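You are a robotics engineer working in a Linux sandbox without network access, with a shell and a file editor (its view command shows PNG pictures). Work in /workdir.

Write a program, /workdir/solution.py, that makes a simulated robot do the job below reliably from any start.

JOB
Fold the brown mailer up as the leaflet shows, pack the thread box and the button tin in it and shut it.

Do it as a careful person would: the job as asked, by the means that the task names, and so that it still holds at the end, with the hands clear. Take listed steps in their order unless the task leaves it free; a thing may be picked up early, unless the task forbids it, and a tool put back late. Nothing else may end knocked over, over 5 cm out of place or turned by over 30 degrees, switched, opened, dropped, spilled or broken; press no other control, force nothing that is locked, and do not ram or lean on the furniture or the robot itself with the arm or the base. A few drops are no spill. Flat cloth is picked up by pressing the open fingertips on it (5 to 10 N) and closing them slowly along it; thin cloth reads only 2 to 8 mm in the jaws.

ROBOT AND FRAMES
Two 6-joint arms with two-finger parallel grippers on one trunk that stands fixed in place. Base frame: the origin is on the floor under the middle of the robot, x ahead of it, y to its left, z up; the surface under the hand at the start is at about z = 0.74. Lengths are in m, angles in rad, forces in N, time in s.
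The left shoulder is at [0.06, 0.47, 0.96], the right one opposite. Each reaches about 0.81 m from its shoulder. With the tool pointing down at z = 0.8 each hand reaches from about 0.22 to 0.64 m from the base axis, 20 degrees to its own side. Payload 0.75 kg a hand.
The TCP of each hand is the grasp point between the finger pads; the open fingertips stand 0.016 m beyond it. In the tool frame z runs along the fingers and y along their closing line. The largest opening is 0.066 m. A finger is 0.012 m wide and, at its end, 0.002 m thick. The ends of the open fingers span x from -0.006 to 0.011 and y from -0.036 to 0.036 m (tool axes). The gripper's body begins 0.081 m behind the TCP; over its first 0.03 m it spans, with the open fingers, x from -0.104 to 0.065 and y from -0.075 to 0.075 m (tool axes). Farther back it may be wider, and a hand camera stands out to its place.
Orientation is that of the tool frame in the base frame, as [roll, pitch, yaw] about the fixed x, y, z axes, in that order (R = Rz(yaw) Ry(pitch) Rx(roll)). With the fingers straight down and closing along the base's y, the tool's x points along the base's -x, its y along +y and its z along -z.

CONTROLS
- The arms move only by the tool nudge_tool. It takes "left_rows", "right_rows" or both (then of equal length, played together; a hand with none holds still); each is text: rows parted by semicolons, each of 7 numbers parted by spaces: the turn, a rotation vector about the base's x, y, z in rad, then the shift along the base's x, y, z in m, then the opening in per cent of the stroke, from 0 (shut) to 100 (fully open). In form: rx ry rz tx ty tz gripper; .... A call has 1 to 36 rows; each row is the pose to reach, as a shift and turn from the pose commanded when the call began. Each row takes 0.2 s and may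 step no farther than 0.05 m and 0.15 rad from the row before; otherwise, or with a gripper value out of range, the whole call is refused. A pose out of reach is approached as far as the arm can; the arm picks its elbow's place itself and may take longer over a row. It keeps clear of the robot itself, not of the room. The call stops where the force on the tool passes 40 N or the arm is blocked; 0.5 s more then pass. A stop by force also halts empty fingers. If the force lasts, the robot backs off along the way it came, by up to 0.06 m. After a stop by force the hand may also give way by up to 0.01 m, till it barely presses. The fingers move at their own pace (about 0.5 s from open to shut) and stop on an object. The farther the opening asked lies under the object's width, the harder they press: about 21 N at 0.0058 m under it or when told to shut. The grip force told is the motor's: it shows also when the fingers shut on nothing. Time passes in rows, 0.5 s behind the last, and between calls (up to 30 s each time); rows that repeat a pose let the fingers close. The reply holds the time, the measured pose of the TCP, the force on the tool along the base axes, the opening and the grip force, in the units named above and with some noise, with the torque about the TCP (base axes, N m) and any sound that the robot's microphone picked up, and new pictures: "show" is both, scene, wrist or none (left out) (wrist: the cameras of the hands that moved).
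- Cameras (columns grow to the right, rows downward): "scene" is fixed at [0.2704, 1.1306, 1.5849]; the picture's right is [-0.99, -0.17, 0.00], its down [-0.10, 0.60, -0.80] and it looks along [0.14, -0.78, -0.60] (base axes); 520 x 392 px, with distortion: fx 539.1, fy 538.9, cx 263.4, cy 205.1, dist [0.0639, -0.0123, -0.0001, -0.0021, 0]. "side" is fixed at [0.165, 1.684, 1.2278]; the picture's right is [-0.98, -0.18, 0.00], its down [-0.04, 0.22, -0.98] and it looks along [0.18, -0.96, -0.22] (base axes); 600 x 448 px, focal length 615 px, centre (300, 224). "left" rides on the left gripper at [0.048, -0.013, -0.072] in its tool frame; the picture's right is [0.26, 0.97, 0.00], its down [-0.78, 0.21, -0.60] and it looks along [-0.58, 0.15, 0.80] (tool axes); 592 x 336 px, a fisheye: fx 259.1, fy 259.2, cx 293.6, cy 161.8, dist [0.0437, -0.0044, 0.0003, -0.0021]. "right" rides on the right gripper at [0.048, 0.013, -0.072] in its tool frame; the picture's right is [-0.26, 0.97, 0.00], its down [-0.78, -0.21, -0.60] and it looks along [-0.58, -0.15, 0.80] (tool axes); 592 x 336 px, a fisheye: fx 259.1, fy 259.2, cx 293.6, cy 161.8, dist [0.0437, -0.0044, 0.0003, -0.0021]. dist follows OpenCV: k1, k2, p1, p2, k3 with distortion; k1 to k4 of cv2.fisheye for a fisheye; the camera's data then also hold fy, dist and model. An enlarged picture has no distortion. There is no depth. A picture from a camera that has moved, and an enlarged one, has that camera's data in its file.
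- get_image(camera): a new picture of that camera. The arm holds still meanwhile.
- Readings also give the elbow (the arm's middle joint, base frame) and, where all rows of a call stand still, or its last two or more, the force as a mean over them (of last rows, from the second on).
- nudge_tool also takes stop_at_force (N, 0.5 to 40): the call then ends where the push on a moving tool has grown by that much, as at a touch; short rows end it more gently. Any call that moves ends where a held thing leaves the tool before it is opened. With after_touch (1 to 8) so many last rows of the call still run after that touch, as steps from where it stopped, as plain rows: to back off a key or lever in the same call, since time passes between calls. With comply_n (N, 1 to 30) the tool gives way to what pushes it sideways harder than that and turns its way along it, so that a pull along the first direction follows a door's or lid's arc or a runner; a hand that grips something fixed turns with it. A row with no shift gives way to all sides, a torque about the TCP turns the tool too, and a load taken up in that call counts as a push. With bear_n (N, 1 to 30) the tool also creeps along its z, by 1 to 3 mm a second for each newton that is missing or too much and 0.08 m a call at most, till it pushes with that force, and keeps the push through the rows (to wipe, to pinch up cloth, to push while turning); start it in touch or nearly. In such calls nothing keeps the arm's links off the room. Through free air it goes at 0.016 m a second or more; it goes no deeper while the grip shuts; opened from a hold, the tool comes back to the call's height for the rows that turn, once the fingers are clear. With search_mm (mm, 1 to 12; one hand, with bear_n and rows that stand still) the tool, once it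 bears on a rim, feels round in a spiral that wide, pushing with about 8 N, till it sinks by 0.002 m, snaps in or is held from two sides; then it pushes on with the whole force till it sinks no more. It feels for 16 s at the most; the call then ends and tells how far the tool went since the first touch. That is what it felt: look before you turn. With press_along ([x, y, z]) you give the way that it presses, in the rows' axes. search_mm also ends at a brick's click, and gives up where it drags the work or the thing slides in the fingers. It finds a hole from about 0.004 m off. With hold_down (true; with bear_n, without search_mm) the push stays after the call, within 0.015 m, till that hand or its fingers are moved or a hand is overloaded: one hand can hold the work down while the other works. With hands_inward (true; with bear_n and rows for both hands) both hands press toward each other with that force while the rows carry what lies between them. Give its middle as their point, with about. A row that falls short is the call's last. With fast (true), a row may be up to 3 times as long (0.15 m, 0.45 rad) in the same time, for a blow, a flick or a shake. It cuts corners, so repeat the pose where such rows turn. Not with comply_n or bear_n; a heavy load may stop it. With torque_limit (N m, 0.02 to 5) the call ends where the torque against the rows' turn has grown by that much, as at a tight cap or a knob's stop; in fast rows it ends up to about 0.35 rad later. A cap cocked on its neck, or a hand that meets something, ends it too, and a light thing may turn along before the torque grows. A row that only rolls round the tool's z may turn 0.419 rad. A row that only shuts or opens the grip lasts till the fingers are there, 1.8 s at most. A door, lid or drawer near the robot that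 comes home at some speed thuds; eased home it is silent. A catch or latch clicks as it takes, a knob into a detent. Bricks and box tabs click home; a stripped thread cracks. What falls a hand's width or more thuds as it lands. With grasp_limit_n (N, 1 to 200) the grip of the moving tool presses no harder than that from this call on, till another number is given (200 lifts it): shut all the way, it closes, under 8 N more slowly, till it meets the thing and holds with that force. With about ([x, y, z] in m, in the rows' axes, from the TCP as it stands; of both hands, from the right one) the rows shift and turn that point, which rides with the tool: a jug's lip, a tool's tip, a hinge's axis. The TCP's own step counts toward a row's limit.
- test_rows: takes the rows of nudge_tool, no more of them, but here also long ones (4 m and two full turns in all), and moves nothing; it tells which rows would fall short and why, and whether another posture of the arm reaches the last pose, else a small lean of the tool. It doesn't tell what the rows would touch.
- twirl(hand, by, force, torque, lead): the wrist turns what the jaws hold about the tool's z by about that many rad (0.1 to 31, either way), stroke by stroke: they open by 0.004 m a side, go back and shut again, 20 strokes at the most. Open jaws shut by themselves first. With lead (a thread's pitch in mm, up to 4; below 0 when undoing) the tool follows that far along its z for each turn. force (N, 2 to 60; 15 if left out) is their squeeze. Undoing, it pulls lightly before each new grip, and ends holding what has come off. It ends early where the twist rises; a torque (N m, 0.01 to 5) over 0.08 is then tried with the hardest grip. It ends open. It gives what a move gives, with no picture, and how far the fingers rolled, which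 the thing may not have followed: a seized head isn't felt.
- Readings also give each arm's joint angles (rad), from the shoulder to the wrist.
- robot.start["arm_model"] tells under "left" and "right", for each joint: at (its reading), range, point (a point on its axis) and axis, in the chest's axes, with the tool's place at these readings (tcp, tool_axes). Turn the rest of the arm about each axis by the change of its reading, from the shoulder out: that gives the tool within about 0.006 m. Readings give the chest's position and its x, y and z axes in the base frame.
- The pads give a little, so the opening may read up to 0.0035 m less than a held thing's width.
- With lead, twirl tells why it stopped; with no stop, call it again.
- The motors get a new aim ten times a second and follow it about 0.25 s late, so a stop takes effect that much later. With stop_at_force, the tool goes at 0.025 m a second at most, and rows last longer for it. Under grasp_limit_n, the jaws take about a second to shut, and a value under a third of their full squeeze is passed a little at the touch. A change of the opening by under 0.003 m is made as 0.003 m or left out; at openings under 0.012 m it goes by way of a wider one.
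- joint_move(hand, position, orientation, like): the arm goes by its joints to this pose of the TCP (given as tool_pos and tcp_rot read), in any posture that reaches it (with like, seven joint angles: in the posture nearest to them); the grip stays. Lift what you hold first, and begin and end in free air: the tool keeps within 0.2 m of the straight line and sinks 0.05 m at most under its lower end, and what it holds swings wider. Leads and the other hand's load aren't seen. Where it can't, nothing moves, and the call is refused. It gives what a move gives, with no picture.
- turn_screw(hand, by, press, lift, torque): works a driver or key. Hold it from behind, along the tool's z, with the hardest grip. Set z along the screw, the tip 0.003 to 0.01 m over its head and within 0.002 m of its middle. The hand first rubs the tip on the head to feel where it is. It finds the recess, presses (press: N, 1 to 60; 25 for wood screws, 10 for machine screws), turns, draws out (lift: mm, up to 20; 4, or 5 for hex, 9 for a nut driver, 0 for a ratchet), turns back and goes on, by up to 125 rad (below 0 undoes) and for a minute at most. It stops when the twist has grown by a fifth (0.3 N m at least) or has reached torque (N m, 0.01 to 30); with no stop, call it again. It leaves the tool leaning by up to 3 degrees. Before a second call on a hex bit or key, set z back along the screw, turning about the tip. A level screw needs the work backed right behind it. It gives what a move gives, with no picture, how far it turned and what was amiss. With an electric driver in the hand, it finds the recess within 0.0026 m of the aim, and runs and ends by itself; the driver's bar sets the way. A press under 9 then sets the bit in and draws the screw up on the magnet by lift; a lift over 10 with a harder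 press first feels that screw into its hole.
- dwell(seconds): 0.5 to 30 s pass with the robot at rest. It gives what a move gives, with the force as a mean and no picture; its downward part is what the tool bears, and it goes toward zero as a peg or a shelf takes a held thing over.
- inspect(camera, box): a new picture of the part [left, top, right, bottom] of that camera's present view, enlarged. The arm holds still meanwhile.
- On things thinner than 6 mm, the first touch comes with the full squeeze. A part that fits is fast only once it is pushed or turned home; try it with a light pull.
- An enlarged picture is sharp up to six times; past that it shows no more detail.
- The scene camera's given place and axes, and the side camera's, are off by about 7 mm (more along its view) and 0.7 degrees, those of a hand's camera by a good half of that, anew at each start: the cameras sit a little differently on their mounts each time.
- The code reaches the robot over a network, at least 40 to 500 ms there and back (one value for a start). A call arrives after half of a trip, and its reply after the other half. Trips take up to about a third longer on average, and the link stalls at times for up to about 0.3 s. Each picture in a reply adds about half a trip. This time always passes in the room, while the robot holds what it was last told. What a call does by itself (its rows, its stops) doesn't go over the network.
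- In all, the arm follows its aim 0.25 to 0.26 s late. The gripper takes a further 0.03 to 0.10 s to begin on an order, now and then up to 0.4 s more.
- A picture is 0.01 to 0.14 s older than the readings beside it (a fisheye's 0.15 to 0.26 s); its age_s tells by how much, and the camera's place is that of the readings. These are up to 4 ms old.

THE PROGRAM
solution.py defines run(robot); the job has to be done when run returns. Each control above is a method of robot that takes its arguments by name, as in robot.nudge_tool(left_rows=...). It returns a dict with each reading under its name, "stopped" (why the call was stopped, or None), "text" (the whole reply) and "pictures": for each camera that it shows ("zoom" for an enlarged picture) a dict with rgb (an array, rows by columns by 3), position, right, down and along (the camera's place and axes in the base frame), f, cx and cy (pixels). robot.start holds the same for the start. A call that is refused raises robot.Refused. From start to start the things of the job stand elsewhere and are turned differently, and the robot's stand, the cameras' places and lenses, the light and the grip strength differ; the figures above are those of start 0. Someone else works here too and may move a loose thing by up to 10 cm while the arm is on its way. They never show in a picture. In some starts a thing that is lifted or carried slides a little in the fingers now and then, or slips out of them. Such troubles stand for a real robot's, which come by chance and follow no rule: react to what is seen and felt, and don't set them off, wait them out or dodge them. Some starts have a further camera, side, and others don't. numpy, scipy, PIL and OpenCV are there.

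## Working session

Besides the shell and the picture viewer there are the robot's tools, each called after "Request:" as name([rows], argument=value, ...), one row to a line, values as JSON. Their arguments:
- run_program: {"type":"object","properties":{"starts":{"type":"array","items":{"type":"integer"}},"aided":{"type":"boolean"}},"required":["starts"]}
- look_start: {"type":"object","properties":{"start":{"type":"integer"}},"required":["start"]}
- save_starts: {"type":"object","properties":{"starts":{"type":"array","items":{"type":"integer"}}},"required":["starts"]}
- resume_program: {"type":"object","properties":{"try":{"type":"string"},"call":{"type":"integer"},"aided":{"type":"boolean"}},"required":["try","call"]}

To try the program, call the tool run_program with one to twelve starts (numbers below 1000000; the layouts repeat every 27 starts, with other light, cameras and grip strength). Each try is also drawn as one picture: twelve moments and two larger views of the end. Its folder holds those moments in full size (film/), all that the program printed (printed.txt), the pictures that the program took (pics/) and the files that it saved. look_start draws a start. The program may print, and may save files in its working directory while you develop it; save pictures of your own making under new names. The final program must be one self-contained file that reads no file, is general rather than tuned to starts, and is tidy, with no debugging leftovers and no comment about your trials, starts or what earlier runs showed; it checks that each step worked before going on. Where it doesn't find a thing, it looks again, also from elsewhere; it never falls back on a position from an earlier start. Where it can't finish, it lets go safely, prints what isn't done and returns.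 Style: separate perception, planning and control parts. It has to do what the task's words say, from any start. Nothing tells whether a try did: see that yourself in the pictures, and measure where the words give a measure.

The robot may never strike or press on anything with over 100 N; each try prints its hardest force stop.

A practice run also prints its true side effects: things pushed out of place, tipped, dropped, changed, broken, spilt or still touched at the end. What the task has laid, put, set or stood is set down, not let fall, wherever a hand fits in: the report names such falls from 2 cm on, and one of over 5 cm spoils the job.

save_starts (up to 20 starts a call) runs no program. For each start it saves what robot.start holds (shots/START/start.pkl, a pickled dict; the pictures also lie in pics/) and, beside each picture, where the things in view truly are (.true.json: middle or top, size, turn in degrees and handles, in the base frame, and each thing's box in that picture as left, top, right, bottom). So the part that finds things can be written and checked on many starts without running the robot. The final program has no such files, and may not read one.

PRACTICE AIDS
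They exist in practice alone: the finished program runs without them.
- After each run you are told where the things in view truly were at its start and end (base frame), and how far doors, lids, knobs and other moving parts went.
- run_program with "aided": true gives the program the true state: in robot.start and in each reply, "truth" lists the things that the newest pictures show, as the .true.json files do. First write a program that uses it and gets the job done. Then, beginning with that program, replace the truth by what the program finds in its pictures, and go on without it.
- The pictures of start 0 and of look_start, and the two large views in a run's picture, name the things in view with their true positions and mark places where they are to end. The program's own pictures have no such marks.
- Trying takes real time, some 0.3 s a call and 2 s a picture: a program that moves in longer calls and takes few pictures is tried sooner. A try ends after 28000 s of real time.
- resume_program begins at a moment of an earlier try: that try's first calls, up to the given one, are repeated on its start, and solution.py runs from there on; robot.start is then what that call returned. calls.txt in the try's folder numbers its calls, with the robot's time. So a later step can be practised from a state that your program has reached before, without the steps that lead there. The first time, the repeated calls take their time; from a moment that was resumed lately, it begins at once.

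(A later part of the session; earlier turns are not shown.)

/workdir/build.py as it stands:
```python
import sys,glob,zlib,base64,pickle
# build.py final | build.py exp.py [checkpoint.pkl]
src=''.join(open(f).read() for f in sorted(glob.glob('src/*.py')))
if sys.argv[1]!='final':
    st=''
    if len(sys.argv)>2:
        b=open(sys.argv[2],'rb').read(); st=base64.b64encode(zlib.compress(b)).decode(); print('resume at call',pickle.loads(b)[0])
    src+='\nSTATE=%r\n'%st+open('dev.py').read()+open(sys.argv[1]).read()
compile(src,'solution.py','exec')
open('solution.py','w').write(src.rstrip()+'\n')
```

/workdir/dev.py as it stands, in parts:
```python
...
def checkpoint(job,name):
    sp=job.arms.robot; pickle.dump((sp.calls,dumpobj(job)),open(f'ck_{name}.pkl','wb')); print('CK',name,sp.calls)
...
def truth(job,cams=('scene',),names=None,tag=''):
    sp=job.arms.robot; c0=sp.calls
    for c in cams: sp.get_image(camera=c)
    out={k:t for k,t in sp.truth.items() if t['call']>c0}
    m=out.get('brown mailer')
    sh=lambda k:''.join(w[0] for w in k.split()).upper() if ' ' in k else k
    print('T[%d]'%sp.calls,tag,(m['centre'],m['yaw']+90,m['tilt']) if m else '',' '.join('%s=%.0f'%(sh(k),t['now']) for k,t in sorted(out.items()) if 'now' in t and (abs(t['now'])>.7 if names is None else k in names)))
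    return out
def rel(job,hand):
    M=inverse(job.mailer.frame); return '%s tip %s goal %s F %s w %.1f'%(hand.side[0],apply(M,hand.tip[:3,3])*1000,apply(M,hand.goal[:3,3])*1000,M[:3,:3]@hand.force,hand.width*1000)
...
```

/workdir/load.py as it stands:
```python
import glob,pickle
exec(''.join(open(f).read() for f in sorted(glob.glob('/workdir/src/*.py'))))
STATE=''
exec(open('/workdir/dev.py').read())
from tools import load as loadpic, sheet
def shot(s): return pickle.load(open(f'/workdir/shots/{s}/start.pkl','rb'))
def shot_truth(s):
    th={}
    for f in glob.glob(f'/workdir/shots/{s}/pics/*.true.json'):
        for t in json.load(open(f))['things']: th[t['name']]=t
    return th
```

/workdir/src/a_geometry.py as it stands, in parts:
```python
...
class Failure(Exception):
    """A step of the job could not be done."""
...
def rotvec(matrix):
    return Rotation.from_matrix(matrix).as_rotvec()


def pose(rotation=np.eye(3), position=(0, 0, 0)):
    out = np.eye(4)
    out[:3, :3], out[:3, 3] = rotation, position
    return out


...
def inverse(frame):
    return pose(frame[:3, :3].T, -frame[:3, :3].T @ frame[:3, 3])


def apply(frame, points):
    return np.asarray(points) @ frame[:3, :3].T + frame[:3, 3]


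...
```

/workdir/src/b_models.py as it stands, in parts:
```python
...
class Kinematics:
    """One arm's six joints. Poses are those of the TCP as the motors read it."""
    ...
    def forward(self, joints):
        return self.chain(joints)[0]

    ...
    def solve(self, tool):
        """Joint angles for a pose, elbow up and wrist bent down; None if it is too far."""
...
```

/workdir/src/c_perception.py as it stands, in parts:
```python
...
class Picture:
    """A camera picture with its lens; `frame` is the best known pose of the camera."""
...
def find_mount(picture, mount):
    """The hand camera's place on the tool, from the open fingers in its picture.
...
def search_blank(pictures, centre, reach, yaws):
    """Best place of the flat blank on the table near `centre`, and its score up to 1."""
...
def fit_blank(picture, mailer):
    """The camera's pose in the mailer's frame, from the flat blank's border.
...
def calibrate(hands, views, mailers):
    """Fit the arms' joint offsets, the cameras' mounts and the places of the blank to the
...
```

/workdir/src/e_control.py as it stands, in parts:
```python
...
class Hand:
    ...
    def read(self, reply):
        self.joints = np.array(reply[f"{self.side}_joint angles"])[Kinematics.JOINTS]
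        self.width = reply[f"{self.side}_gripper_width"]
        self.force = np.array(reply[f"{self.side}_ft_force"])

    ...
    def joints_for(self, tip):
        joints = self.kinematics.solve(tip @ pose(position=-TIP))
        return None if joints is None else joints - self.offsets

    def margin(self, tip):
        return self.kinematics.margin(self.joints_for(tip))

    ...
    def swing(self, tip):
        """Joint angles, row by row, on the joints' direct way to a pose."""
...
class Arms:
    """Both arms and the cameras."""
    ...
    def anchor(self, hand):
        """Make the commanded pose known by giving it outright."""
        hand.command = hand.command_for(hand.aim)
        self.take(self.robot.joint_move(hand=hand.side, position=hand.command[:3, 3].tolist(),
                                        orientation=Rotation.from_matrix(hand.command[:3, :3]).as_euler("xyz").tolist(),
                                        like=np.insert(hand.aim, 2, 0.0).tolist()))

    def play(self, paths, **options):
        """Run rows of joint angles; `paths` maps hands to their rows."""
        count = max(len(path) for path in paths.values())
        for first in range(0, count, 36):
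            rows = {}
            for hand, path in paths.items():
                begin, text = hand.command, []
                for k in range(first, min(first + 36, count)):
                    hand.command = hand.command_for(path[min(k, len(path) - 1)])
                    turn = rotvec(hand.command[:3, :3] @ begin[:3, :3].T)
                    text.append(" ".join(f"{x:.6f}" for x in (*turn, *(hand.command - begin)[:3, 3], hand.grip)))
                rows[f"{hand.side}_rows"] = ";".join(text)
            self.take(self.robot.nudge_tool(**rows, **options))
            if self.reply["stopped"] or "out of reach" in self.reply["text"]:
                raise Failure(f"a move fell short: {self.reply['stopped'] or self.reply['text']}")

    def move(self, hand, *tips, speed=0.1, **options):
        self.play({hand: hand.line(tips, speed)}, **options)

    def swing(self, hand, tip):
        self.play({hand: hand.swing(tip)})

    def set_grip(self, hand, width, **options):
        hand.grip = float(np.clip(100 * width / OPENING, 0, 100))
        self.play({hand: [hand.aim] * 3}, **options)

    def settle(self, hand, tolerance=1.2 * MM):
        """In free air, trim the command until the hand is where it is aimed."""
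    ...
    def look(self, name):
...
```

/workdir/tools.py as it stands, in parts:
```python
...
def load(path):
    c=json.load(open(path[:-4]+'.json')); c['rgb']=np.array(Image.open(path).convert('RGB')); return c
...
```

View /workdir/v/a.png

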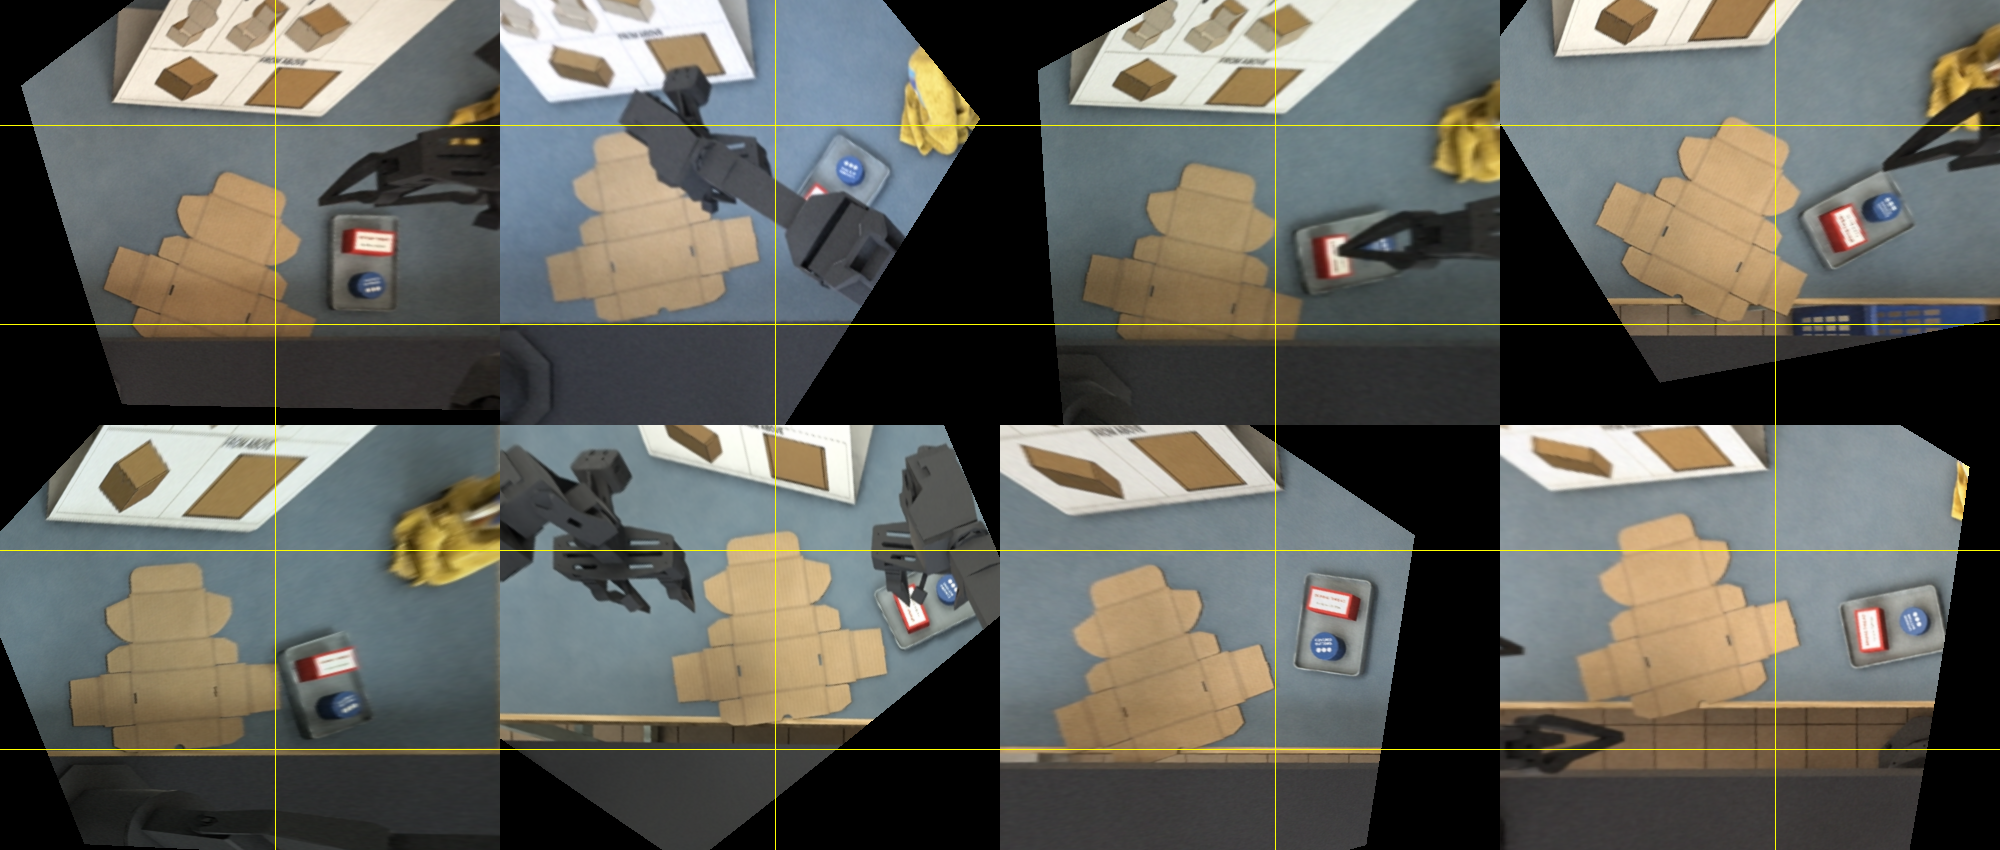

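View /workdir/v/b.png

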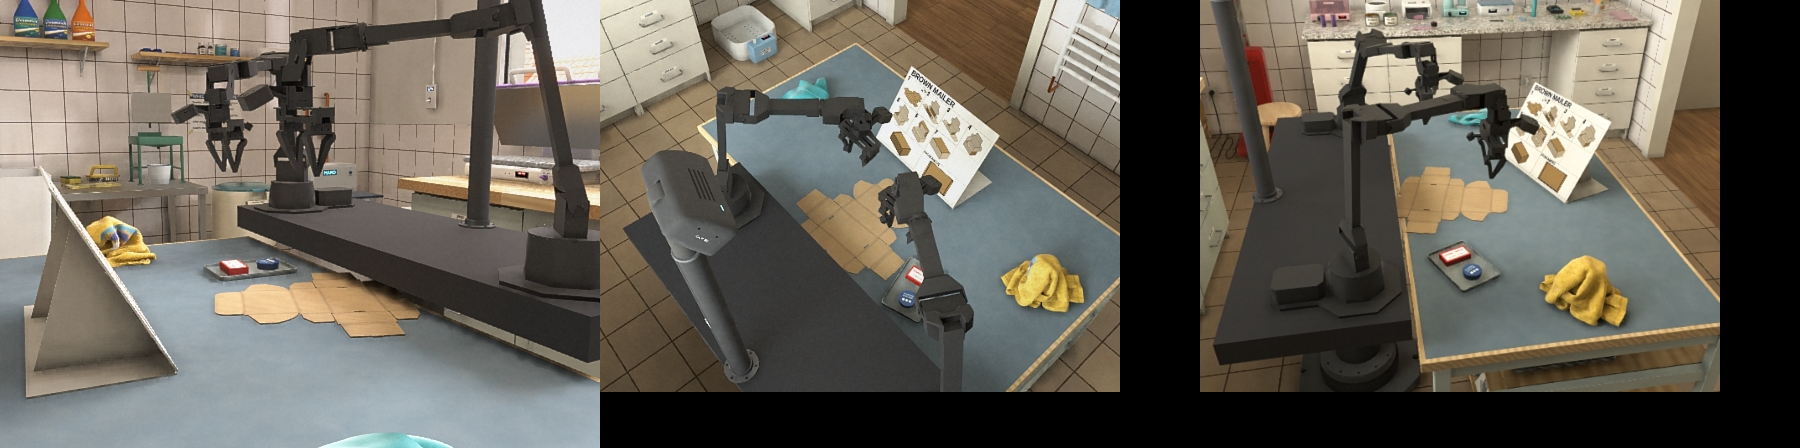

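```bash
cd /workdir
cat > src/d_planning.py <<'E'
# ---------------------------------------------------------------- planning

DOWN = np.diag([-1.0, 1.0, -1.0])


def attitude(lean=(0, 0), spin=0):
    """Tool rotation, in degrees: fingers down with the camera toward -x, spun about the
    vertical, then leaned so that the wrist goes toward the vector `lean`."""
    return rot(np.cross(UP, np.radians([*lean, 0]))) @ rot(UP * np.radians(spin)) @ DOWN


def survey_poses(hand, mailer):
    """Poses that show the blank to a hand's camera from differing postures."""
    spot = apply(mailer, [0.03, 0.03 * SIDES[hand.side], 0])
    way = spot - hand.kinematics.shoulder
    facing = rot(UP * np.arctan2(way[1], way[0]))
    poses = []
    for back, aside, spin, distance in [(10, 0, 0, 0.14), (35, -20, 60, 0.12), (0, 15, 100, 0.11),
                                        (35, 0, 0, 0.09), (30, 25, -50, 0.12), (5, -20, -100, 0.11)]:
        for more in range(0, 60, 5):
            rotation = facing @ attitude((-back - more, aside), spin)
            tip = pose(rotation, spot - rotation[:, 2] * (distance + more * MM))
            if hand.margin(tip) > 0.1 and tip[2, 3] > TABLE_Z + 0.06:
                poses.append(tip)
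                break
    return poses


E
sed -i '/^DOWN = np.diag/d' src/e_control.py
cat > src/f_job.py <<'E'
# ---------------------------------------------------------------- the job

class Mailer:
    """What is known of the mailer: its place and its creases' angles."""

    def __init__(self, frame):
        self.frame, self.angles = frame, {}

    def tool(self, point, lean=(0, 0), spin=0):
        """A tool pose from a point in mm and an attitude in the mailer's frame."""
        return self.frame @ pose(attitude(lean, spin), np.asarray(point, float) * MM)


class Job:
    def __init__(self, robot):
        self.arms = Arms(robot)
        self.mailer = None

    def rest_pose(self, hand):
        s = SIDES[hand.side]
        return pose(attitude(spin=-30 * s), (0.34, 0.33 * s, 0.98))

    def survey(self):
        arms = self.arms
        pictures = [Picture(arms.robot.start["pictures"][name]) for name in ("scene", "left", "right")]
        frame, _ = search_blank(pictures, (0.35, 0.1), 0.25, np.radians(np.arange(-60, 61, 4)))
        for hand, picture in zip(arms.hands.values(), pictures[1:]):
            found = find_mount(picture, hand.mount)
            hand.seen_mount, hand.mount_weight = found
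            hand.mount = hand.seen_mount
            arms.anchor(hand)
        arms.play({hand: hand.swing(self.rest_pose(hand)) for hand in arms.hands.values()})
        views = []
        for hand in arms.hands.values():
            for tip in survey_poses(hand, frame):
                arms.play({hand: hand.swing(tip) + [hand.joints_for(tip)] * 2})
                picture = arms.look(hand.side)
                yaw = rotvec(frame[:3, :3])[2]
                near, score = search_blank([picture], frame[:2, 3], 0.05, yaw + np.radians(np.arange(-9, 10, 3)))
                fit = fit_blank(picture, near)
                if fit is not None:
                    views.append((hand.side, hand.joints.copy(), 0, *fit))
            arms.swing(hand, self.rest_pose(hand))
        (frame,), misses = calibrate(arms.hands, views, [frame])
        print(frame[:3, 3] * 1000, np.degrees(rotvec(frame[:3, :3])), misses)
        self.mailer = Mailer(frame)
        for name in arms.fixed:
            picture = arms.look(name)
            near, _ = search_blank([picture], frame[:2, 3], 0.04, rotvec(frame[:3, :3])[2] + np.radians([-2, 0, 2]))
            fit = fit_blank(picture, near)
            if fit is not None:
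                arms.fixed[name] = inverse(picture.told) @ frame @ fit[0]


E
cat > exp.py <<'E'
def experiment(job):
    A=job.arms; L,R=A.left,A.right
    job.survey(); M=job.mailer
    for h in (L,R): print(h.offsets*1000,(inverse(h.seen_mount)@h.mount)[:3,3]*1000)
    checkpoint(job,'survey')
    A.set_grip(R,.04); A.set_grip(L,0)
    A.swing(R,M.tool((0,-120,60),(0,-30),90)); A.move(R,M.tool((0,-120,15),(0,-30),90)); print(rel(job,R)); A.settle(R); print(rel(job,R))
    for z in (5,1.5,-2,-5,-8):
        A.move(R,M.tool((0,-120,z),(0,-30),90),speed=.02); print(rel(job,R))
    A.swing(L,M.tool((-122,40,60),(-25,10),-90)); A.move(L,M.tool((-122,40,15),(-25,10),-90)); print(rel(job,L)); A.settle(L); print(rel(job,L))
    A.look('left'); truth(job,('side',))
    checkpoint(job,'held')
E
python3 build.py exp.py
```

```text
(no output)
```

Request:
run_program(starts=[20], aided=true)

```text
start 20: the program ran to its end; ended at 93 s after 42 calls; force stops 0; side effects: parcel right side is still touched; picture: runs/007_start20/film.png
truly, at the start (base frame, m): brown mailer middle [0.335, 0.095, 0.741], turned -80.0 degrees; thread box middle [0.421, -0.202, 0.753], turned 24.0 degrees; brown mailer inside top [0.339, 0.095, 0.743], turned -80.0 degrees; button tin middle [0.461, -0.277, 0.752], turned 38.0 degrees; brown mailer back wall middle [0.415, 0.109, 0.741], turned to -0.0 degrees (shut 90.0, open 0.0); brown mailer front wall middle [0.256, 0.08, 0.741], turned to -0.0 degrees (shut 90.0, open 0.0); brown mailer left outer wall middle [0.314, 0.211, 0.741], turned to -0.0 degrees (shut 90.0, open 0.0); brown mailer right outer wall middle [0.356, -0.022, 0.741], turned to -0.0 degrees (shut 90.0, open 0.0); brown mailer left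 back ear middle [0.394, 0.214, 0.741], turned to 0.0 degrees (shut 90.0, open 0.0); brown mailer left front ear middle [0.238, 0.186, 0.741], turned to -0.0 degrees (shut 90.0, open 0.0); brown mailer right back ear middle [0.432, 0.003, 0.741], turned to 0.0 degrees (shut 90.0, open 0.0); brown mailer right front ear middle [0.276, -0.025, 0.741], turned to -0.0 degrees (shut 90.0, open 0.0); brown mailer left wall top middle [0.308, 0.243, 0.741], turned to -0.0 degrees (shut 90.0, open 0.0); brown mailer right wall top middle [0.362, -0.054, 0.741], turned to -0.0 degrees (shut 90.0, open 0.0); brown mailer lid middle [0.493, 0.123, 0.741], turned to -0.0 degrees (shut 90.0, open 0.0); brown mailer left inner wall middle [0.303, 0.275, 0.741], turned to -0.0 degrees (shut 90.0, open 0.0)
truly, at the end (base frame, m): brown mailer middle [0.336, 0.097, 0.742], turned -80.0 degrees; thread box middle [0.421, -0.202, 0.753], turned 24.0 degrees; brown mailer inside top [0.34, 0.098, 0.743], turned -80.0 degrees; button tin middle [0.461, -0.277, 0.752], turned 38.0 degrees; brown mailer right outer wall middle [0.357, -0.019, 0.741], turned to -0.0 degrees (shut 90.0, open 0.0); brown mailer right wall top middle [0.363, -0.051, 0.741], turned to 0.1 degrees (shut 90.0, open 0.0); brown mailer right inner wall middle [0.369, -0.083, 0.742], turned to -0.0 degrees (shut 90.0, open 0.0); brown mailer right back ear middle [0.434, 0.006, 0.742], turned to 0.0 degrees (shut 90.0, open 0.0); brown mailer right front ear middle [0.277, -0.023, 0.742], turned to 0.0 degrees (shut 90.0, open 0.0); brown mailer front wall middle [0.257, 0.083, 0.742], turned to 0.0 degrees (shut 90.0, open 0.0); brown mailer left front ear middle [0.239, 0.189, 0.742], turned to 0.0 degrees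 (shut 90.0, open 0.0); brown mailer back wall middle [0.416, 0.112, 0.742], turned to -0.0 degrees (shut 90.0, open 0.0); brown mailer right lid wing middle [0.512, 0.029, 0.742], turned to 0.0 degrees (shut 90.0, open 0.0); brown mailer left outer wall middle [0.316, 0.213, 0.742], turned to 0.0 degrees (shut 90.0, open 0.0); brown mailer left wall top middle [0.31, 0.246, 0.742], turned to -0.0 degrees (shut 90.0, open 0.0); brown mailer left inner wall middle [0.304, 0.277, 0.742], turned to -0.0 degrees (shut 90.0, open 0.0)
truly, parts that move: brown mailer back wall turns from 90 (shut) to 0 (open) degrees: -0 at the start, -0 to -0 on the way, -0 at the end; brown mailer front wall turns from 90 (shut) to 0 (open) degrees: -0 at the start, -0 to -0 on the way, 0 at the end; brown mailer left outer wall turns from 90 (shut) to 0 (open) degrees: -0 at the start, -0 to -0 on the way, 0 at the end; brown mailer right outer wall turns from 90 (shut) to 0 (open) degrees: -0 at the start, -0 to -0 on the way, -0 at the end; brown mailer left back ear turns from 90 (shut) to 0 (open) degrees: 0 at the start, 0 to 0 on the way, 0 at the end; brown mailer left front ear turns from 90 (shut) to 0 (open) degrees: -0 at the start, -0 to -0 on the way, 0 at the end; brown mailer right back ear turns from 90 (shut) to 0 (open) degrees: 0 at the start, 0 to 0 on the way, 0 at the end; brown mailer right front ear turns from 90 (shut) to 0 (open) degrees: -0 at the start, -0 to -0 on the way, 0 at the end
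[335.2  92.2 740. ] [0.  0.  9.9] [1.  1.7 1.4 1.8 1.7 0.7 0.7 1.4 0.6 1.3 1. ]
[-10.4   1.4   4.6  33.8 -14.9  12.8] [-0.4 -0.2  0.1]
[-4.   2.8  0.1 -6.9 13.6 39. ] [ 0.2 -0.1 -0. ]
CK survey 29
r tip [  -2.1 -120.    13.8] goal [  -0.1 -120.    15. ] F [-1.4 -1.3  4.3] w 40.0
r tip [   0.6 -121.8   12.7] goal [  -0.1 -120.    15. ] F [-6.3 -4.8  1.8] w 40.0
r tip [   2.1 -119.5    9.1] goal [  -0.1 -120.     5. ] F [-5.4 -5.4  4.3] w 40.0
r tip [   4.3 -117.8    6.8] goal [  -0.1 -120.     1.5] F [-6.3 -4.1  4.4] w 40.0
r tip [   3.7 -116.6    4.6] goal [  -0.1 -120.    -2. ] F [-6.6 -5.4  6.7] w 40.0
r tip [   5.1 -116.     4. ] goal [  -0.1 -120.    -5. ] F [-6.9 -6.6 11.8] w 40.4
r tip [   5.5 -115.2    4.4] goal [  -0.1 -120.    -8. ] F [-3.9 -5.5 12.7] w 40.4
FAILURE a move fell short: t: 92.4
left_tool_pos: [0.2094, 0.1135, 0.8221]
left_tcp_rot: [2.674, 0.147, 1.693]
left_ft_force: [0.0, -2.5, 5.7]
left_torque: [0.15, 0.11, 0.17]
left_gripper_width: 0.0
left_grip_force: 25.8
left_joint angles: [1.407, 0.319, 0.0, 2.114, -0.768, 0.696, 0.59]
left_elbow: [0.0849, 0.3209, 1.2261]
left hand out of reach, approached as far as the arm can: row 13 (row 13: the arm would meet the robot's body; short by 0.012 m and 0.035 rad)
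right_tool_pos: [0.3628, -0.0236, 0.7622]
right_tcp_rot: [-3.091, 0.546, -1.355]
right_ft_force: [-2.9, -6.0, 12.9]
right_torque: [-0.21, 0.43, 0.27]
right_gripper_width: 0.0404
right_grip_force: 1.7
right_joint angles: [0.827, 0.75, 0.0, 1.58, 0.798, 0.586, -1.573]
right_elbow: [0.228, -0.287, 1.139]
left joints allow a turn about the tool's z of: [0.349, 0.0]
chest position: [-0.0003, -0.0001, 0.9599]
chest axes: [[1.0, 0.0, 0.0002], [0.0, 1.0, 0.0001], [-0.0002, -0.0001, 1.0]]
```

```bash
cd /workdir; cat > trk.py <<'E'
from load import *
import sys
L=pickle.load(open(sys.argv[1]+'/log.pkl','rb')); K={h:Kinematics(shot(20),h) for h in SIDES}
for e in L:
    if 'left_joint angles' not in e['r']: continue
    for h in e['moved'] or [e['kw'].get('hand')]:
        H=e['hands'][h]; q=np.array(e['r'][h+'_joint angles'])[Kinematics.JOINTS]; qc=K[h].solve(H['cmd'])
        I=lambda a:' '.join('%4d'%round(x) for x in a)
        print(e['call'],h[0],I(np.degrees(q)),'| qc-q',I((qc-q)*1e3),'| aim-q',I((H['aim']-q)*1e3),'| hd',''.join('+' if x>.5 else '-' if x<-.5 else '0' for x in H['heading']))
E
python3 trk.py runs/007_start20
```

```text
1 l   53   21   71    0   89   53 | qc-q    0  -16   -7    0    0    0 | aim-q    0    0    0    0    0    0 | hd 000000
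2 r   35    5   82    0   94   34 | qc-q    0  -12   -8    0    0    0 | aim-q    0    0   -1    0    0    0 | hd 000000
3 l   27   -6  109    0   77   -3 | qc-q   -2  -29   14    1  -12   -8 | aim-q    1   -6   10    5   -4    0 | hd --+---
3 r   27   -7  110    0   77   -3 | qc-q   -5  -21    0    0   -8  -10 | aim-q   -2    1   -4    0    1   -2 | hd --+0--
4 l   47   14  105    0   51    0 | qc-q    2   -7   -7   -2  -10    7 | aim-q   -1   -8   10    2   -2   -1 | hd ++---+
6 l   69   10  135  -78   31  150 | qc-q    2  -24    2   -7    2   -1 | aim-q   -1   -2   -5   -1   10   -9 | hd +-+--+
8 l   36   28   90   17   66   81 | qc-q   -2   -4  -13    1    1   -1 | aim-q    0   -2    4   -5   -7    8 | hd -+-++-
10 l   23   14  127   64   39 -126 | qc-q   -5  -21    0    6    3   -5 | aim-q   -3    3   -7    0   11    3 | hd --++--
12 l   62   25   97  -24   61  -72 | qc-q    3    0  -20   -6    6   -2 | aim-q    0    2   -3    1   -2  -10 | hd ++--++
14 l   27   -7  110    0   78   -3 | qc-q   -2  -16    0    3   -2    5 | aim-q    1    7   -4   -3  -10   -3 | hd --++++
15 r   61   52   39    0   80    1 | qc-q   -3   -7  -19    2    2   -3 | aim-q   -6    0   -1    2   -5  -11 | hd ++-0++
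17 r   47   34   93   53   34 -113 | qc-q    0  -36    4    8  -10   -9 | aim-q    2   -7   -2    3   -1   -1 | hd --++--
19 r   69   56   37  -17   80  -89 | qc-q   -1   -6  -16   -9    0    3 | aim-q   -4    1    1   -3   -7   -5 | hd ++--++
21 r   60   35   93    0   18    0 | qc-q   -2  -35    1    4  -10    2 | aim-q    1   -6   -5   -2   -2   -6 | hd --++-+
23 r   76   39   82  -47   45   96 | qc-q   -1   -9  -12   -5    4    5 | aim-q   -4   -5    5    1   -4   -3 | hd ++--++
25 r   49   59   34   22   82   86 | qc-q    1  -10  -16    7    1   -1 | aim-q    4   -3    2    1   -7    7 | hd -+-++-
27 r   27   -7  110    0   77   -4 | qc-q   -3  -19    3   -1   -8   -4 | aim-q    0    3   -1    5    1    4 | hd --+---
30 r   27   -7  110    0   77   -4 | qc-q   -2  -14   -2   -1   -6   -3 | aim-q    1    8   -6    5    3    5 | hd --+---
31 l   26   -8  111    0   78   -3 | qc-q    0   -9   -7    3   -3    3 | aim-q    3   14  -11   -3  -11   -5 | hd --++++
32 r   48   36   91   38   39  -82 | qc-q    0   -5  -14    6   -7    2 | aim-q   -3   -2    2    0    1   10 | hd ++-+--
33 r   48   41   92   43   35  -87 | qc-q    0   -4   -5   11  -10  -12 | aim-q   -3   -1   -1    6   -2   -4 | hd ++0+--
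34 r   48   41   92   43   35  -88 | qc-q   -3   -7   -9    5   -7   -1 | aim-q   -3   -3   -3   -6    3   11 | hd ++0+--
35 r   47   41   92   43   35  -88 | qc-q   -1   -9  -10   -2   -2    2 | aim-q    2   -3   -1   -7    5    4 | hd ++0+--
36 r   47   41   92   43   35  -87 | qc-q    0  -12  -12    5    3   -1 | aim-q    1   -3   -1    8    5   -3 | hd ++0+--
37 r   47   42   91   43   35  -88 | qc-q    0   -4  -10   15  -12  -14 | aim-q    1    5    9   17  -10  -16 | hd ++-+--
38 r   47   42   91   44   34  -89 | qc-q   -2   -3  -12   11    0  -12 | aim-q   -1    6   10   13    2  -15 | hd ++-+--
39 r   47   43   91   45   34  -89 | qc-q   -2   -2  -11    3   -5   -7 | aim-q   -1    7   11    5   -3   -9 | hd ++-+--
40 r   47   43   91   45   34  -90 | qc-q    0    1   -9   -2   -7   -7 | aim-q    1   10   13    0   -5   -9 | hd ++-+--
41 r   47   43   91   46   34  -90 | qc-q    0    8  -11   -3   -9   -8 | aim-q    1   17   12   -1   -7  -11 | hd ++-+--
42 l   81   18  121  -44   40   34 | qc-q   25   11    5  -29  -24   25 | aim-q   22   10   -2  -23  -16   17 | hd +++--+
```

```bash
cd /workdir
python3 - <<'E'
import re
s=open('src/f_job.py').read()
s=s.replace('''    def tool(self, point, lean=(0, 0), spin=0):
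        """A tool pose from a point in mm and an attitude in the mailer's frame."""
        return self.frame @ pose(attitude(lean, spin), np.asarray(point, float) * MM)
''','''    def tool(self, point, lean=(0, 0), spin=0, finger=0.0):
        """A tool pose from a point in mm and an attitude in the mailer's frame; the point
        is that of the spot `finger` mm along the closing line from between the fingertips."""
        return self.frame @ pose(attitude(lean, spin), np.asarray(point, float) * MM) @ pose(position=(0, -finger * MM, 0))
''')
open('src/f_job.py','w').write(s)
s=open('src/e_control.py').read()
s=s.replace('''raise Failure(f"a move fell short: {self.reply['stopped'] or self.reply['text']}")''','''raise Failure(f"a move fell short: {self.reply['stopped'] or self.reply['text'].split('out of reach')[1][:150]}")''')
open('src/e_control.py','w').write(s)
E
cat > exp.py <<'E'
def arc(a,r,u0=-51.5,v=40): return (u0-r*np.cos(np.radians(a)),v,r*np.sin(np.radians(a)))
def experiment(job):
    A=job.arms; L,R=A.left,A.right; M=job.mailer
    A.set_grip(R,.04)
    A.swing(R,M.tool((0,-120,60),(0,-30),90)); A.move(R,M.tool((0,-120,15),(0,-30),90),M.tool((0,-120,-7),(0,-30),90),speed=.03); print(rel(job,R))
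    T=lambda p:M.tool(p,(-7,12),-90,-33.3)
    fp=lambda:print('  F',apply(inverse(M.frame)@L.tip,[0,-.0333,0])*1000,inverse(M.frame)[:3,:3]@L.force)
    A.swing(L,T((-118,40,60))); A.move(L,T((-118,40,10)),speed=.05); fp()
    A.move(L,T((-118,40,-5)),speed=.02); fp()
    truth(job,('side',))
    checkpoint(job,'held')
    A.move(L,T((-106,40,-3)),speed=.02); fp(); truth(job,('side','left'))
    for a in (5,10,20,30):
        A.move(L,T(arc(a,54.5)),speed=.02); fp(); truth(job,('side',))
    A.look('left')
    A.move(L,T((-125,40,30)),speed=.05); fp(); truth(job,('side',))
    A.robot.dwell(seconds=5); truth(job,('side',))
E
python3 build.py exp.py runs/007_start20/ck_survey.pkl
```

```text
resume at call 29
```

Request:
resume_program(try="007_start20", call=29, aided=true)

```text
start 20: the program ran to its end; ended at 83 s after 5 calls; force stops 0; side effects: parcel right side is still touched; picture: runs/008_start20/film.png
truly, at the start (base frame, m): brown mailer middle [0.335, 0.095, 0.741], turned -80.0 degrees; thread box middle [0.421, -0.202, 0.753], turned 24.0 degrees; brown mailer inside top [0.339, 0.095, 0.743], turned -80.0 degrees; button tin middle [0.461, -0.277, 0.752], turned 38.0 degrees; brown mailer back wall middle [0.415, 0.109, 0.741], turned to -0.0 degrees (shut 90.0, open 0.0); brown mailer front wall middle [0.256, 0.08, 0.741], turned to -0.0 degrees (shut 90.0, open 0.0); brown mailer left outer wall middle [0.314, 0.211, 0.741], turned to -0.0 degrees (shut 90.0, open 0.0); brown mailer right outer wall middle [0.356, -0.022, 0.741], turned to -0.0 degrees (shut 90.0, open 0.0); brown mailer left back ear middle [0.394, 0.214, 0.741], turned to 0.0 degrees (shut 90.0, open 0.0); brown mailer left front ear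 middle [0.238, 0.186, 0.741], turned to -0.0 degrees (shut 90.0, open 0.0); brown mailer right back ear middle [0.432, 0.003, 0.741], turned to 0.0 degrees (shut 90.0, open 0.0); brown mailer right front ear middle [0.276, -0.025, 0.741], turned to -0.0 degrees (shut 90.0, open 0.0); brown mailer left wall top middle [0.308, 0.243, 0.741], turned to -0.0 degrees (shut 90.0, open 0.0); brown mailer right wall top middle [0.362, -0.054, 0.741], turned to -0.0 degrees (shut 90.0, open 0.0); brown mailer lid middle [0.493, 0.123, 0.741], turned to -0.0 degrees (shut 90.0, open 0.0); brown mailer left inner wall middle [0.303, 0.275, 0.741], turned to -0.0 degrees (shut 90.0, open 0.0)
truly, at the end (base frame, m): brown mailer middle [0.339, 0.1, 0.742], turned -80.0 degrees; thread box middle [0.421, -0.202, 0.753], turned 24.0 degrees; brown mailer inside top [0.343, 0.101, 0.743], turned -80.0 degrees; button tin middle [0.461, -0.277, 0.752], turned 38.0 degrees; brown mailer right outer wall middle [0.36, -0.016, 0.741], turned to -0.0 degrees (shut 90.0, open 0.0); brown mailer right wall top middle [0.366, -0.048, 0.741], turned to 0.2 degrees (shut 90.0, open 0.0); brown mailer right inner wall middle [0.371, -0.08, 0.742], turned to -0.0 degrees (shut 90.0, open 0.0); brown mailer front wall middle [0.26, 0.086, 0.742], turned to 0.0 degrees (shut 90.0, open 0.0); brown mailer right front ear middle [0.28, -0.019, 0.742], turned to 0.0 degrees (shut 90.0, open 0.0); brown mailer right back ear middle [0.436, 0.009, 0.742], turned to 0.0 degrees (shut 90.0, open 0.0); brown mailer left front ear middle [0.242, 0.192, 0.742], turned to 0.0 degrees (shut 90.0, open 0.0); brown mailer left outer wall middle [0.318, 0.216, 0.742], turned to -0.0 degrees (shut 90.0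, open 0.0); brown mailer back wall middle [0.419, 0.115, 0.742], turned to -0.0 degrees (shut 90.0, open 0.0); brown mailer left wall top middle [0.313, 0.249, 0.742], turned to -0.0 degrees (shut 90.0, open 0.0); brown mailer right lid wing middle [0.515, 0.032, 0.742], turned to 0.0 degrees (shut 90.0, open 0.0); brown mailer left inner wall middle [0.307, 0.28, 0.742], turned to -0.0 degrees (shut 90.0, open 0.0)
truly, parts that move: brown mailer back wall turns from 90 (shut) to 0 (open) degrees: -0 at the start, -0 to -0 on the way, -0 at the end; brown mailer front wall turns from 90 (shut) to 0 (open) degrees: -0 at the start, -0 to -0 on the way, 0 at the end; brown mailer left outer wall turns from 90 (shut) to 0 (open) degrees: -0 at the start, -0 to -0 on the way, -0 at the end; brown mailer right outer wall turns from 90 (shut) to 0 (open) degrees: -0 at the start, -0 to -0 on the way, -0 at the end; brown mailer left back ear turns from 90 (shut) to 0 (open) degrees: 0 at the start, 0 to 0 on the way, 0 at the end; brown mailer left front ear turns from 90 (shut) to 0 (open) degrees: -0 at the start, -0 to -0 on the way, 0 at the end; brown mailer right back ear turns from 90 (shut) to 0 (open) degrees: 0 at the start, 0 to 0 on the way, 0 at the end; brown mailer right front ear turns from 90 (shut) to 0 (open) degrees: -0 at the start, -0 to -0 on the way, 0 at the end
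r tip [   3.9 -115.3    4.6] goal [  -0.1 -120.    -7. ] F [-8.1 -8.4 17.5] w 40.4
FAILURE a move fell short: , approached as far as the arm can: row 1 (row 1: the arm would meet the robot's body; short by 0.004 m and 0.0 rad)
right_tool_pos: [0.3614, -0.0239,
```

```bash
cd /workdir; cat > exp.py <<'E'
def arc(a,r,u0=-51.5,v=20): return (u0-r*np.cos(np.radians(a)),v,r*np.sin(np.radians(a)))
def experiment(job):
    A=job.arms; L,R=A.left,A.right; M=job.mailer
    A.set_grip(R,.04); A.set_grip(L,.0)
    A.swing(R,M.tool((0,-120,60),(0,-30),90)); A.move(R,M.tool((0,-120,15),(0,-30),90),M.tool((-3,-123,-3),(0,-30),90),speed=.03); print(rel(job,R))
    T=lambda p:M.tool(p,(-3,0),180)@pose(position=(-.005,0,0))
    fp=lambda:print('  F',apply(inverse(M.frame)@L.tip,[.005,0,0])*1000,inverse(M.frame)[:3,:3]@L.force)
    A.swing(L,T((-118,20,80))); A.move(L,T((-118,20,10)),speed=.05); fp()
    A.move(L,T((-118,20,-5)),speed=.02); fp()
    truth(job,('side',))
    checkpoint(job,'held')
    A.move(L,T((-104,20,-3)),speed=.02); fp(); truth(job,('side','left'))
    for a in (5,10,20,30):
        A.move(L,T(arc(a,52.5)),speed=.02); fp(); truth(job,('side',))
    A.look('left')
    A.move(L,T((-125,20,30)),speed=.05); fp(); truth(job,('side',))
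    A.robot.dwell(seconds=5); truth(job,('side',))
E
python3 build.py exp.py runs/007_start20/ck_survey.pkl
```

```text
resume at call 29
```

Request:
resume_program(try="007_start20", call=29, aided=true)

```text
start 20: the program ran to its end; ended at 88 s after 6 calls; force stops 0; side effects: parcel right side is still touched; picture: runs/009_start20/film.png
truly, at the start (base frame, m): brown mailer middle [0.335, 0.095, 0.741], turned -80.0 degrees; thread box middle [0.421, -0.202, 0.753], turned 24.0 degrees; brown mailer inside top [0.339, 0.095, 0.743], turned -80.0 degrees; button tin middle [0.461, -0.277, 0.752], turned 38.0 degrees; brown mailer back wall middle [0.415, 0.109, 0.741], turned to -0.0 degrees (shut 90.0, open 0.0); brown mailer front wall middle [0.256, 0.08, 0.741], turned to -0.0 degrees (shut 90.0, open 0.0); brown mailer left outer wall middle [0.314, 0.211, 0.741], turned to -0.0 degrees (shut 90.0, open 0.0); brown mailer right outer wall middle [0.356, -0.022, 0.741], turned to -0.0 degrees (shut 90.0, open 0.0); brown mailer left back ear middle [0.394, 0.214, 0.741], turned to 0.0 degrees (shut 90.0, open 0.0); brown mailer left front ear middle [0.238, 0.186, 0.741], turned to -0.0 degrees (shut 90.0, open 0.0); brown mailer right back ear middle [0.432, 0.003, 0.741], turned to 0.0 degrees (shut 90.0, open 0.0); brown mailer right front ear middle [0.276, -0.025, 0.741], turned to -0.0 degrees (shut 90.0, open 0.0); brown mailer left wall top middle [0.308, 0.243, 0.741], turned to -0.0 degrees (shut 90.0, open 0.0); brown mailer right wall top middle [0.362, -0.054, 0.741], turned to -0.0 degrees (shut 90.0, open 0.0); brown mailer lid middle [0.493, 0.123, 0.741], turned to -0.0 degrees (shut 90.0, open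 0.0); brown mailer left inner wall middle [0.303, 0.275, 0.741], turned to -0.0 degrees (shut 90.0, open 0.0)
truly, at the end (base frame, m): brown mailer middle [0.337, 0.096, 0.742], turned -80.0 degrees; thread box middle [0.421, -0.202, 0.753], turned 24.0 degrees; brown mailer inside top [0.34, 0.097, 0.743], turned -80.0 degrees; button tin middle [0.461, -0.277, 0.752], turned 38.0 degrees; brown mailer right outer wall middle [0.357, -0.02, 0.741], turned to -0.0 degrees (shut 90.0, open 0.0); brown mailer right wall top middle [0.363, -0.052, 0.741], turned to 0.2 degrees (shut 90.0, open 0.0); brown mailer right inner wall middle [0.368, -0.084, 0.742], turned to -0.0 degrees (shut 90.0, open 0.0); brown mailer front wall middle [0.257, 0.082, 0.742], turned to 0.0 degrees (shut 90.0, open 0.0); brown mailer right front ear middle [0.277, -0.023, 0.742], turned to 0.0 degrees (shut 90.0, open 0.0); brown mailer right back ear middle [0.434, 0.004, 0.742], turned to 0.0 degrees (shut 90.0, open 0.0); brown mailer left front ear middle [0.24, 0.188, 0.742], turned to -0.0 degrees (shut 90.0, open 0.0); brown mailer back wall middle [0.416, 0.11, 0.742], turned to -0.0 degrees (shut 90.0, open 0.0); brown mailer left outer wall middle [0.316, 0.212, 0.742], turned to -0.0 degrees (shut 90.0, open 0.0); brown mailer right lid wing middle [0.512, 0.027, 0.741], turned to 0.0 degrees (shut 90.0, open 0.0); brown mailer left wall top middle [0.31, 0.245, 0.742], turned to -0.0 degrees (shut 90.0, open 0.0); brown mailer lid middle [0.495, 0.124, 0.741], turned to 0.0 degrees (shut 90.0, open 0.0)
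truly, parts that move: brown mailer back wall turns from 90 (shut) to 0 (open) degrees: -0 at the start, -0 to -0 on the way, -0 at the end; brown mailer front wall turns from 90 (shut) to 0 (open) degrees: -0 at the start, -0 to -0 on the way, 0 at the end; brown mailer left outer wall turns from 90 (shut) to 0 (open) degrees: -0 at the start, -0 to -0 on the way, -0 at the end; brown mailer right outer wall turns from 90 (shut) to 0 (open) degrees: -0 at the start, -0 to -0 on the way, -0 at the end; brown mailer left back ear turns from 90 (shut) to 0 (open) degrees: 0 at the start, 0 to 0 on the way, 0 at the end; brown mailer left front ear turns from 90 (shut) to 0 (open) degrees: -0 at the start, -0 to -0 on the way, -0 at the end; brown mailer right back ear turns from 90 (shut) to 0 (open) degrees: 0 at the start, 0 to 0 on the way, 0 at the end; brown mailer right front ear turns from 90 (shut) to 0 (open) degrees: -0 at the start, -0 to -0 on the way, 0 at the end
r tip [  -3.9 -120.     4. ] goal [  -3.1 -123.    -3. ] F [-0.3 -2.3 14.9] w 40.0
FAILURE a move fell short: , approached as far as the arm can: row 5 (row 5: the arm would meet the robot's body; short by 0.008 m and 0.0 rad)
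right_tool_pos: [0.3548, -0.0307,
```

```bash
cd /workdir; cat > exp.py <<'E'
import re
def trows(job,**tips):
    kw={}
    for s,Ts in tips.items():
        h=job.arms.hands[s]; C=h.command; rows=[]
        for T in Ts:
            N=h.kinematics.forward(h.joints_for(T)); rows.append(' '.join('%.5f'%x for x in(*rotvec(N[:3,:3]@C[:3,:3].T),*(N-C)[:3,3],h.grip)))
        kw[s+'_rows']=';'.join(rows)
    return job.arms.robot.test_rows(**kw)['text']
def experiment(job):
    A=job.arms; L,R=A.left,A.right; M=job.mailer
    first=True
    for z in (.742,.80):
      for spin in(-90,0,-180,90):
        for lean in((0,0),(-15,0),(0,25),(15,0)):
            Rm=attitude(lean,spin); Ts=[pose(attitude(spin=spin/2),(.38,.2,.95)),pose(Rm,(.38,.15,.9))]+[pose(Rm,(x,.15,z)) for x in np.arange(.38,.17,-.007)]
            t=trows(job,left=Ts)
            if first: print(t[:500]); first=False
            m=re.search(r'rows? (\d+)',t)
            print(z,spin,lean,m and round(Ts[int(m.group(1))-1][0,3],3),'body' in t,end=' | ')
        print()
E
python3 build.py exp.py runs/007_start20/ck_survey.pkl
```

```text
resume at call 29
```

Request:
resume_program(try="007_start20", call=29)

```text
start 20: the program ran to its end; ended at 82 s after 32 calls; force stops 0; side effects: none; picture: runs/010_start20/film.png
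truly, at the start (base frame, m): brown mailer middle [0.335, 0.095, 0.741], turned -80.0 degrees; thread box middle [0.421, -0.202, 0.753], turned 24.0 degrees; brown mailer inside top [0.339, 0.095, 0.743], turned -80.0 degrees; button tin middle [0.461, -0.277, 0.752], turned 38.0 degrees; brown mailer back wall middle [0.415, 0.109, 0.741], turned to -0.0 degrees (shut 90.0, open 0.0); brown mailer front wall middle [0.256, 0.08, 0.741], turned to -0.0 degrees (shut 90.0, open 0.0); brown mailer left outer wall middle [0.314, 0.211, 0.741], turned to -0.0 degrees (shut 90.0, open 0.0); brown mailer right outer wall middle [0.356, -0.022, 0.741], turned to -0.0 degrees (shut 90.0, open 0.0); brown mailer left back ear middle [0.394, 0.214, 0.741], turned to 0.0 degrees (shut 90.0, open 0.0); brown mailer left front ear middle [0.238, 0.186, 0.741], turned to -0.0 degrees (shut 90.0, open 0.0); brown mailer right back ear middle [0.432, 0.003, 0.741], turned to 0.0 degrees (shut 90.0, open 0.0); brown mailer right front ear middle [0.276, -0.025, 0.741], turned to -0.0 degrees (shut 90.0, open 0.0); brown mailer left wall top middle [0.308, 0.243, 0.741], turned to -0.0 degrees (shut 90.0, open 0.0); brown mailer right wall top middle [0.362, -0.054, 0.741], turned to -0.0 degrees (shut 90.0, open 0.0); brown mailer lid middle [0.493, 0.123, 0.741], turned to -0.0 degrees (shut 90.0, open 0.0); brown mailer left inner wall middle [0.303, 0.275, 0.741], turned to -0.0 degrees (shut 90.0, open 0.0)
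truly, at the end (base frame, m): brown mailer middle [0.335, 0.095, 0.741], turned -80.0 degrees; thread box middle [0.421, -0.202, 0.753], turned 24.0 degrees; brown mailer inside top [0.339, 0.095, 0.743], turned -80.0 degrees; button tin middle [0.461, -0.277, 0.752], turned 38.0 degrees; brown mailer left inner wall middle [0.303, 0.275, 0.741], turned to -0.0 degrees (shut 90.0, open 0.0); brown mailer left wall top middle [0.308, 0.243, 0.741], turned to -0.0 degrees (shut 90.0, open 0.0); brown mailer left outer wall middle [0.314, 0.211, 0.741], turned to -0.0 degrees (shut 90.0, open 0.0); brown mailer left back ear middle [0.394, 0.214, 0.741], turned to 0.0 degrees (shut 90.0, open 0.0); goods tray middle [0.44, -0.237, 0.746], turned 28.0 degrees; brown mailer left front ear middle [0.238, 0.186, 0.741], turned to -0.0 degrees (shut 90.0, open 0.0); brown mailer left lid wing middle [0.476, 0.22, 0.741], turned to 0.0 degrees (shut 90.0, open 0.0); brown mailer back wall middle [0.415, 0.109, 0.741], turned to -0.0 degrees (shut 90.0, open 0.0); brown mailer right inner wall middle [0.367, -0.085, 0.741], turned to -0.0 degrees (shut 90.0, open 0.0); brown mailer lid middle [0.493, 0.123, 0.741], turned to -0.0 degrees (shut 90.0, open 0.0); brown mailer front wall middle [0.256, 0.08, 0.741], turned to -0.0 degrees (shut 90.0, open 0.0); brown mailer right wall top middle [0.362, -0.054, 0.741], turned to -0.0 degrees (shut 90.0, open 0.0)
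truly, parts that move: brown mailer back wall turns from 90 (shut) to 0 (open) degrees: -0 at the start, -0 to -0 on the way, -0 at the end; brown mailer front wall turns from 90 (shut) to 0 (open) degrees: -0 at the start, -0 to -0 on the way, -0 at the end; brown mailer left outer wall turns from 90 (shut) to 0 (open) degrees: -0 at the start, -0 to -0 on the way, -0 at the end; brown mailer right outer wall turns from 90 (shut) to 0 (open) degrees: -0 at the start, -0 to -0 on the way, -0 at the end; brown mailer left back ear turns from 90 (shut) to 0 (open) degrees: 0 at the start, 0 to 0 on the way, 0 at the end; brown mailer left front ear turns from 90 (shut) to 0 (open) degrees: -0 at the start, -0 to -0 on the way, -0 at the end; brown mailer right back ear turns from 90 (shut) to 0 (open) degrees: 0 at the start, 0 to 0 on the way, 0 at the end; brown mailer right front ear turns from 90 (shut) to 0 (open) degrees: -0 at the start, -0 to -0 on the way, -0 at the end
left hand would fall short: row 22, 23, 24, 25, 26, 27, 28, 29, 30, 31, 32 (row 22: the arm would meet the robot's body; short by 0.008 m and 0.0 rad; no clear posture reaches the last pose from here)
0.742 -90 (0, 0) 0.247 True | 0.742 -90 (-15, 0) 0.275 True | 0.742 -90 (0, 25) 0.254 True | 0.742 -90 (15, 0) 0.219 True | 
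0.742 0 (0, 0) 0.226 True | 0.742 0 (-15, 0) 0.261 True | 0.742 0 (0, 25) 0.233 True | 0.742 0 (15, 0) 0.184 True | 
0.742 -180 (0, 0) 0.205 True | 0.742 -180 (-15, 0) 0.317 True | 0.742 -180 (0, 25) 0.38 False | 0.742 -180 (15, 0) 0.184 True | 
0.742 90 (0, 0) 0.247 True | 0.742 90 (-15, 0) 0.275 True | 0.742 90 (0, 25) 0.254 True | 0.742 90 (15, 0) 0.212 True | 
0.8 -90 (0, 0) 0.219 True | 0.8 -90 (-15, 0) 0.24 True | 0.8 -90 (0, 25) 0.226 True | 0.8 -90 (15, 0) 0.212 True | 
0.8 0 (0, 0) 0.184 True | 0.8 0 (-15, 0) 0.198 True | 0.8 0 (0, 25) 0.198 True | 0.8 0 (15, 0) 0.177 True | 
0.8 -180 (0, 0) 0.191 True | 0.8 -180 (-15, 0) 0.198 True | 0.8 -180 (0, 25) 0.198 True | 0.8 -180 (15, 0) 0.184 True | 
0.8 90 (0, 0) 0.219 True | 0.8 90 (-15, 0) 0.24 True | 0.8 90 (0, 25) 0.233 True | 0.8 90 (15, 0) 0.212 True |
```

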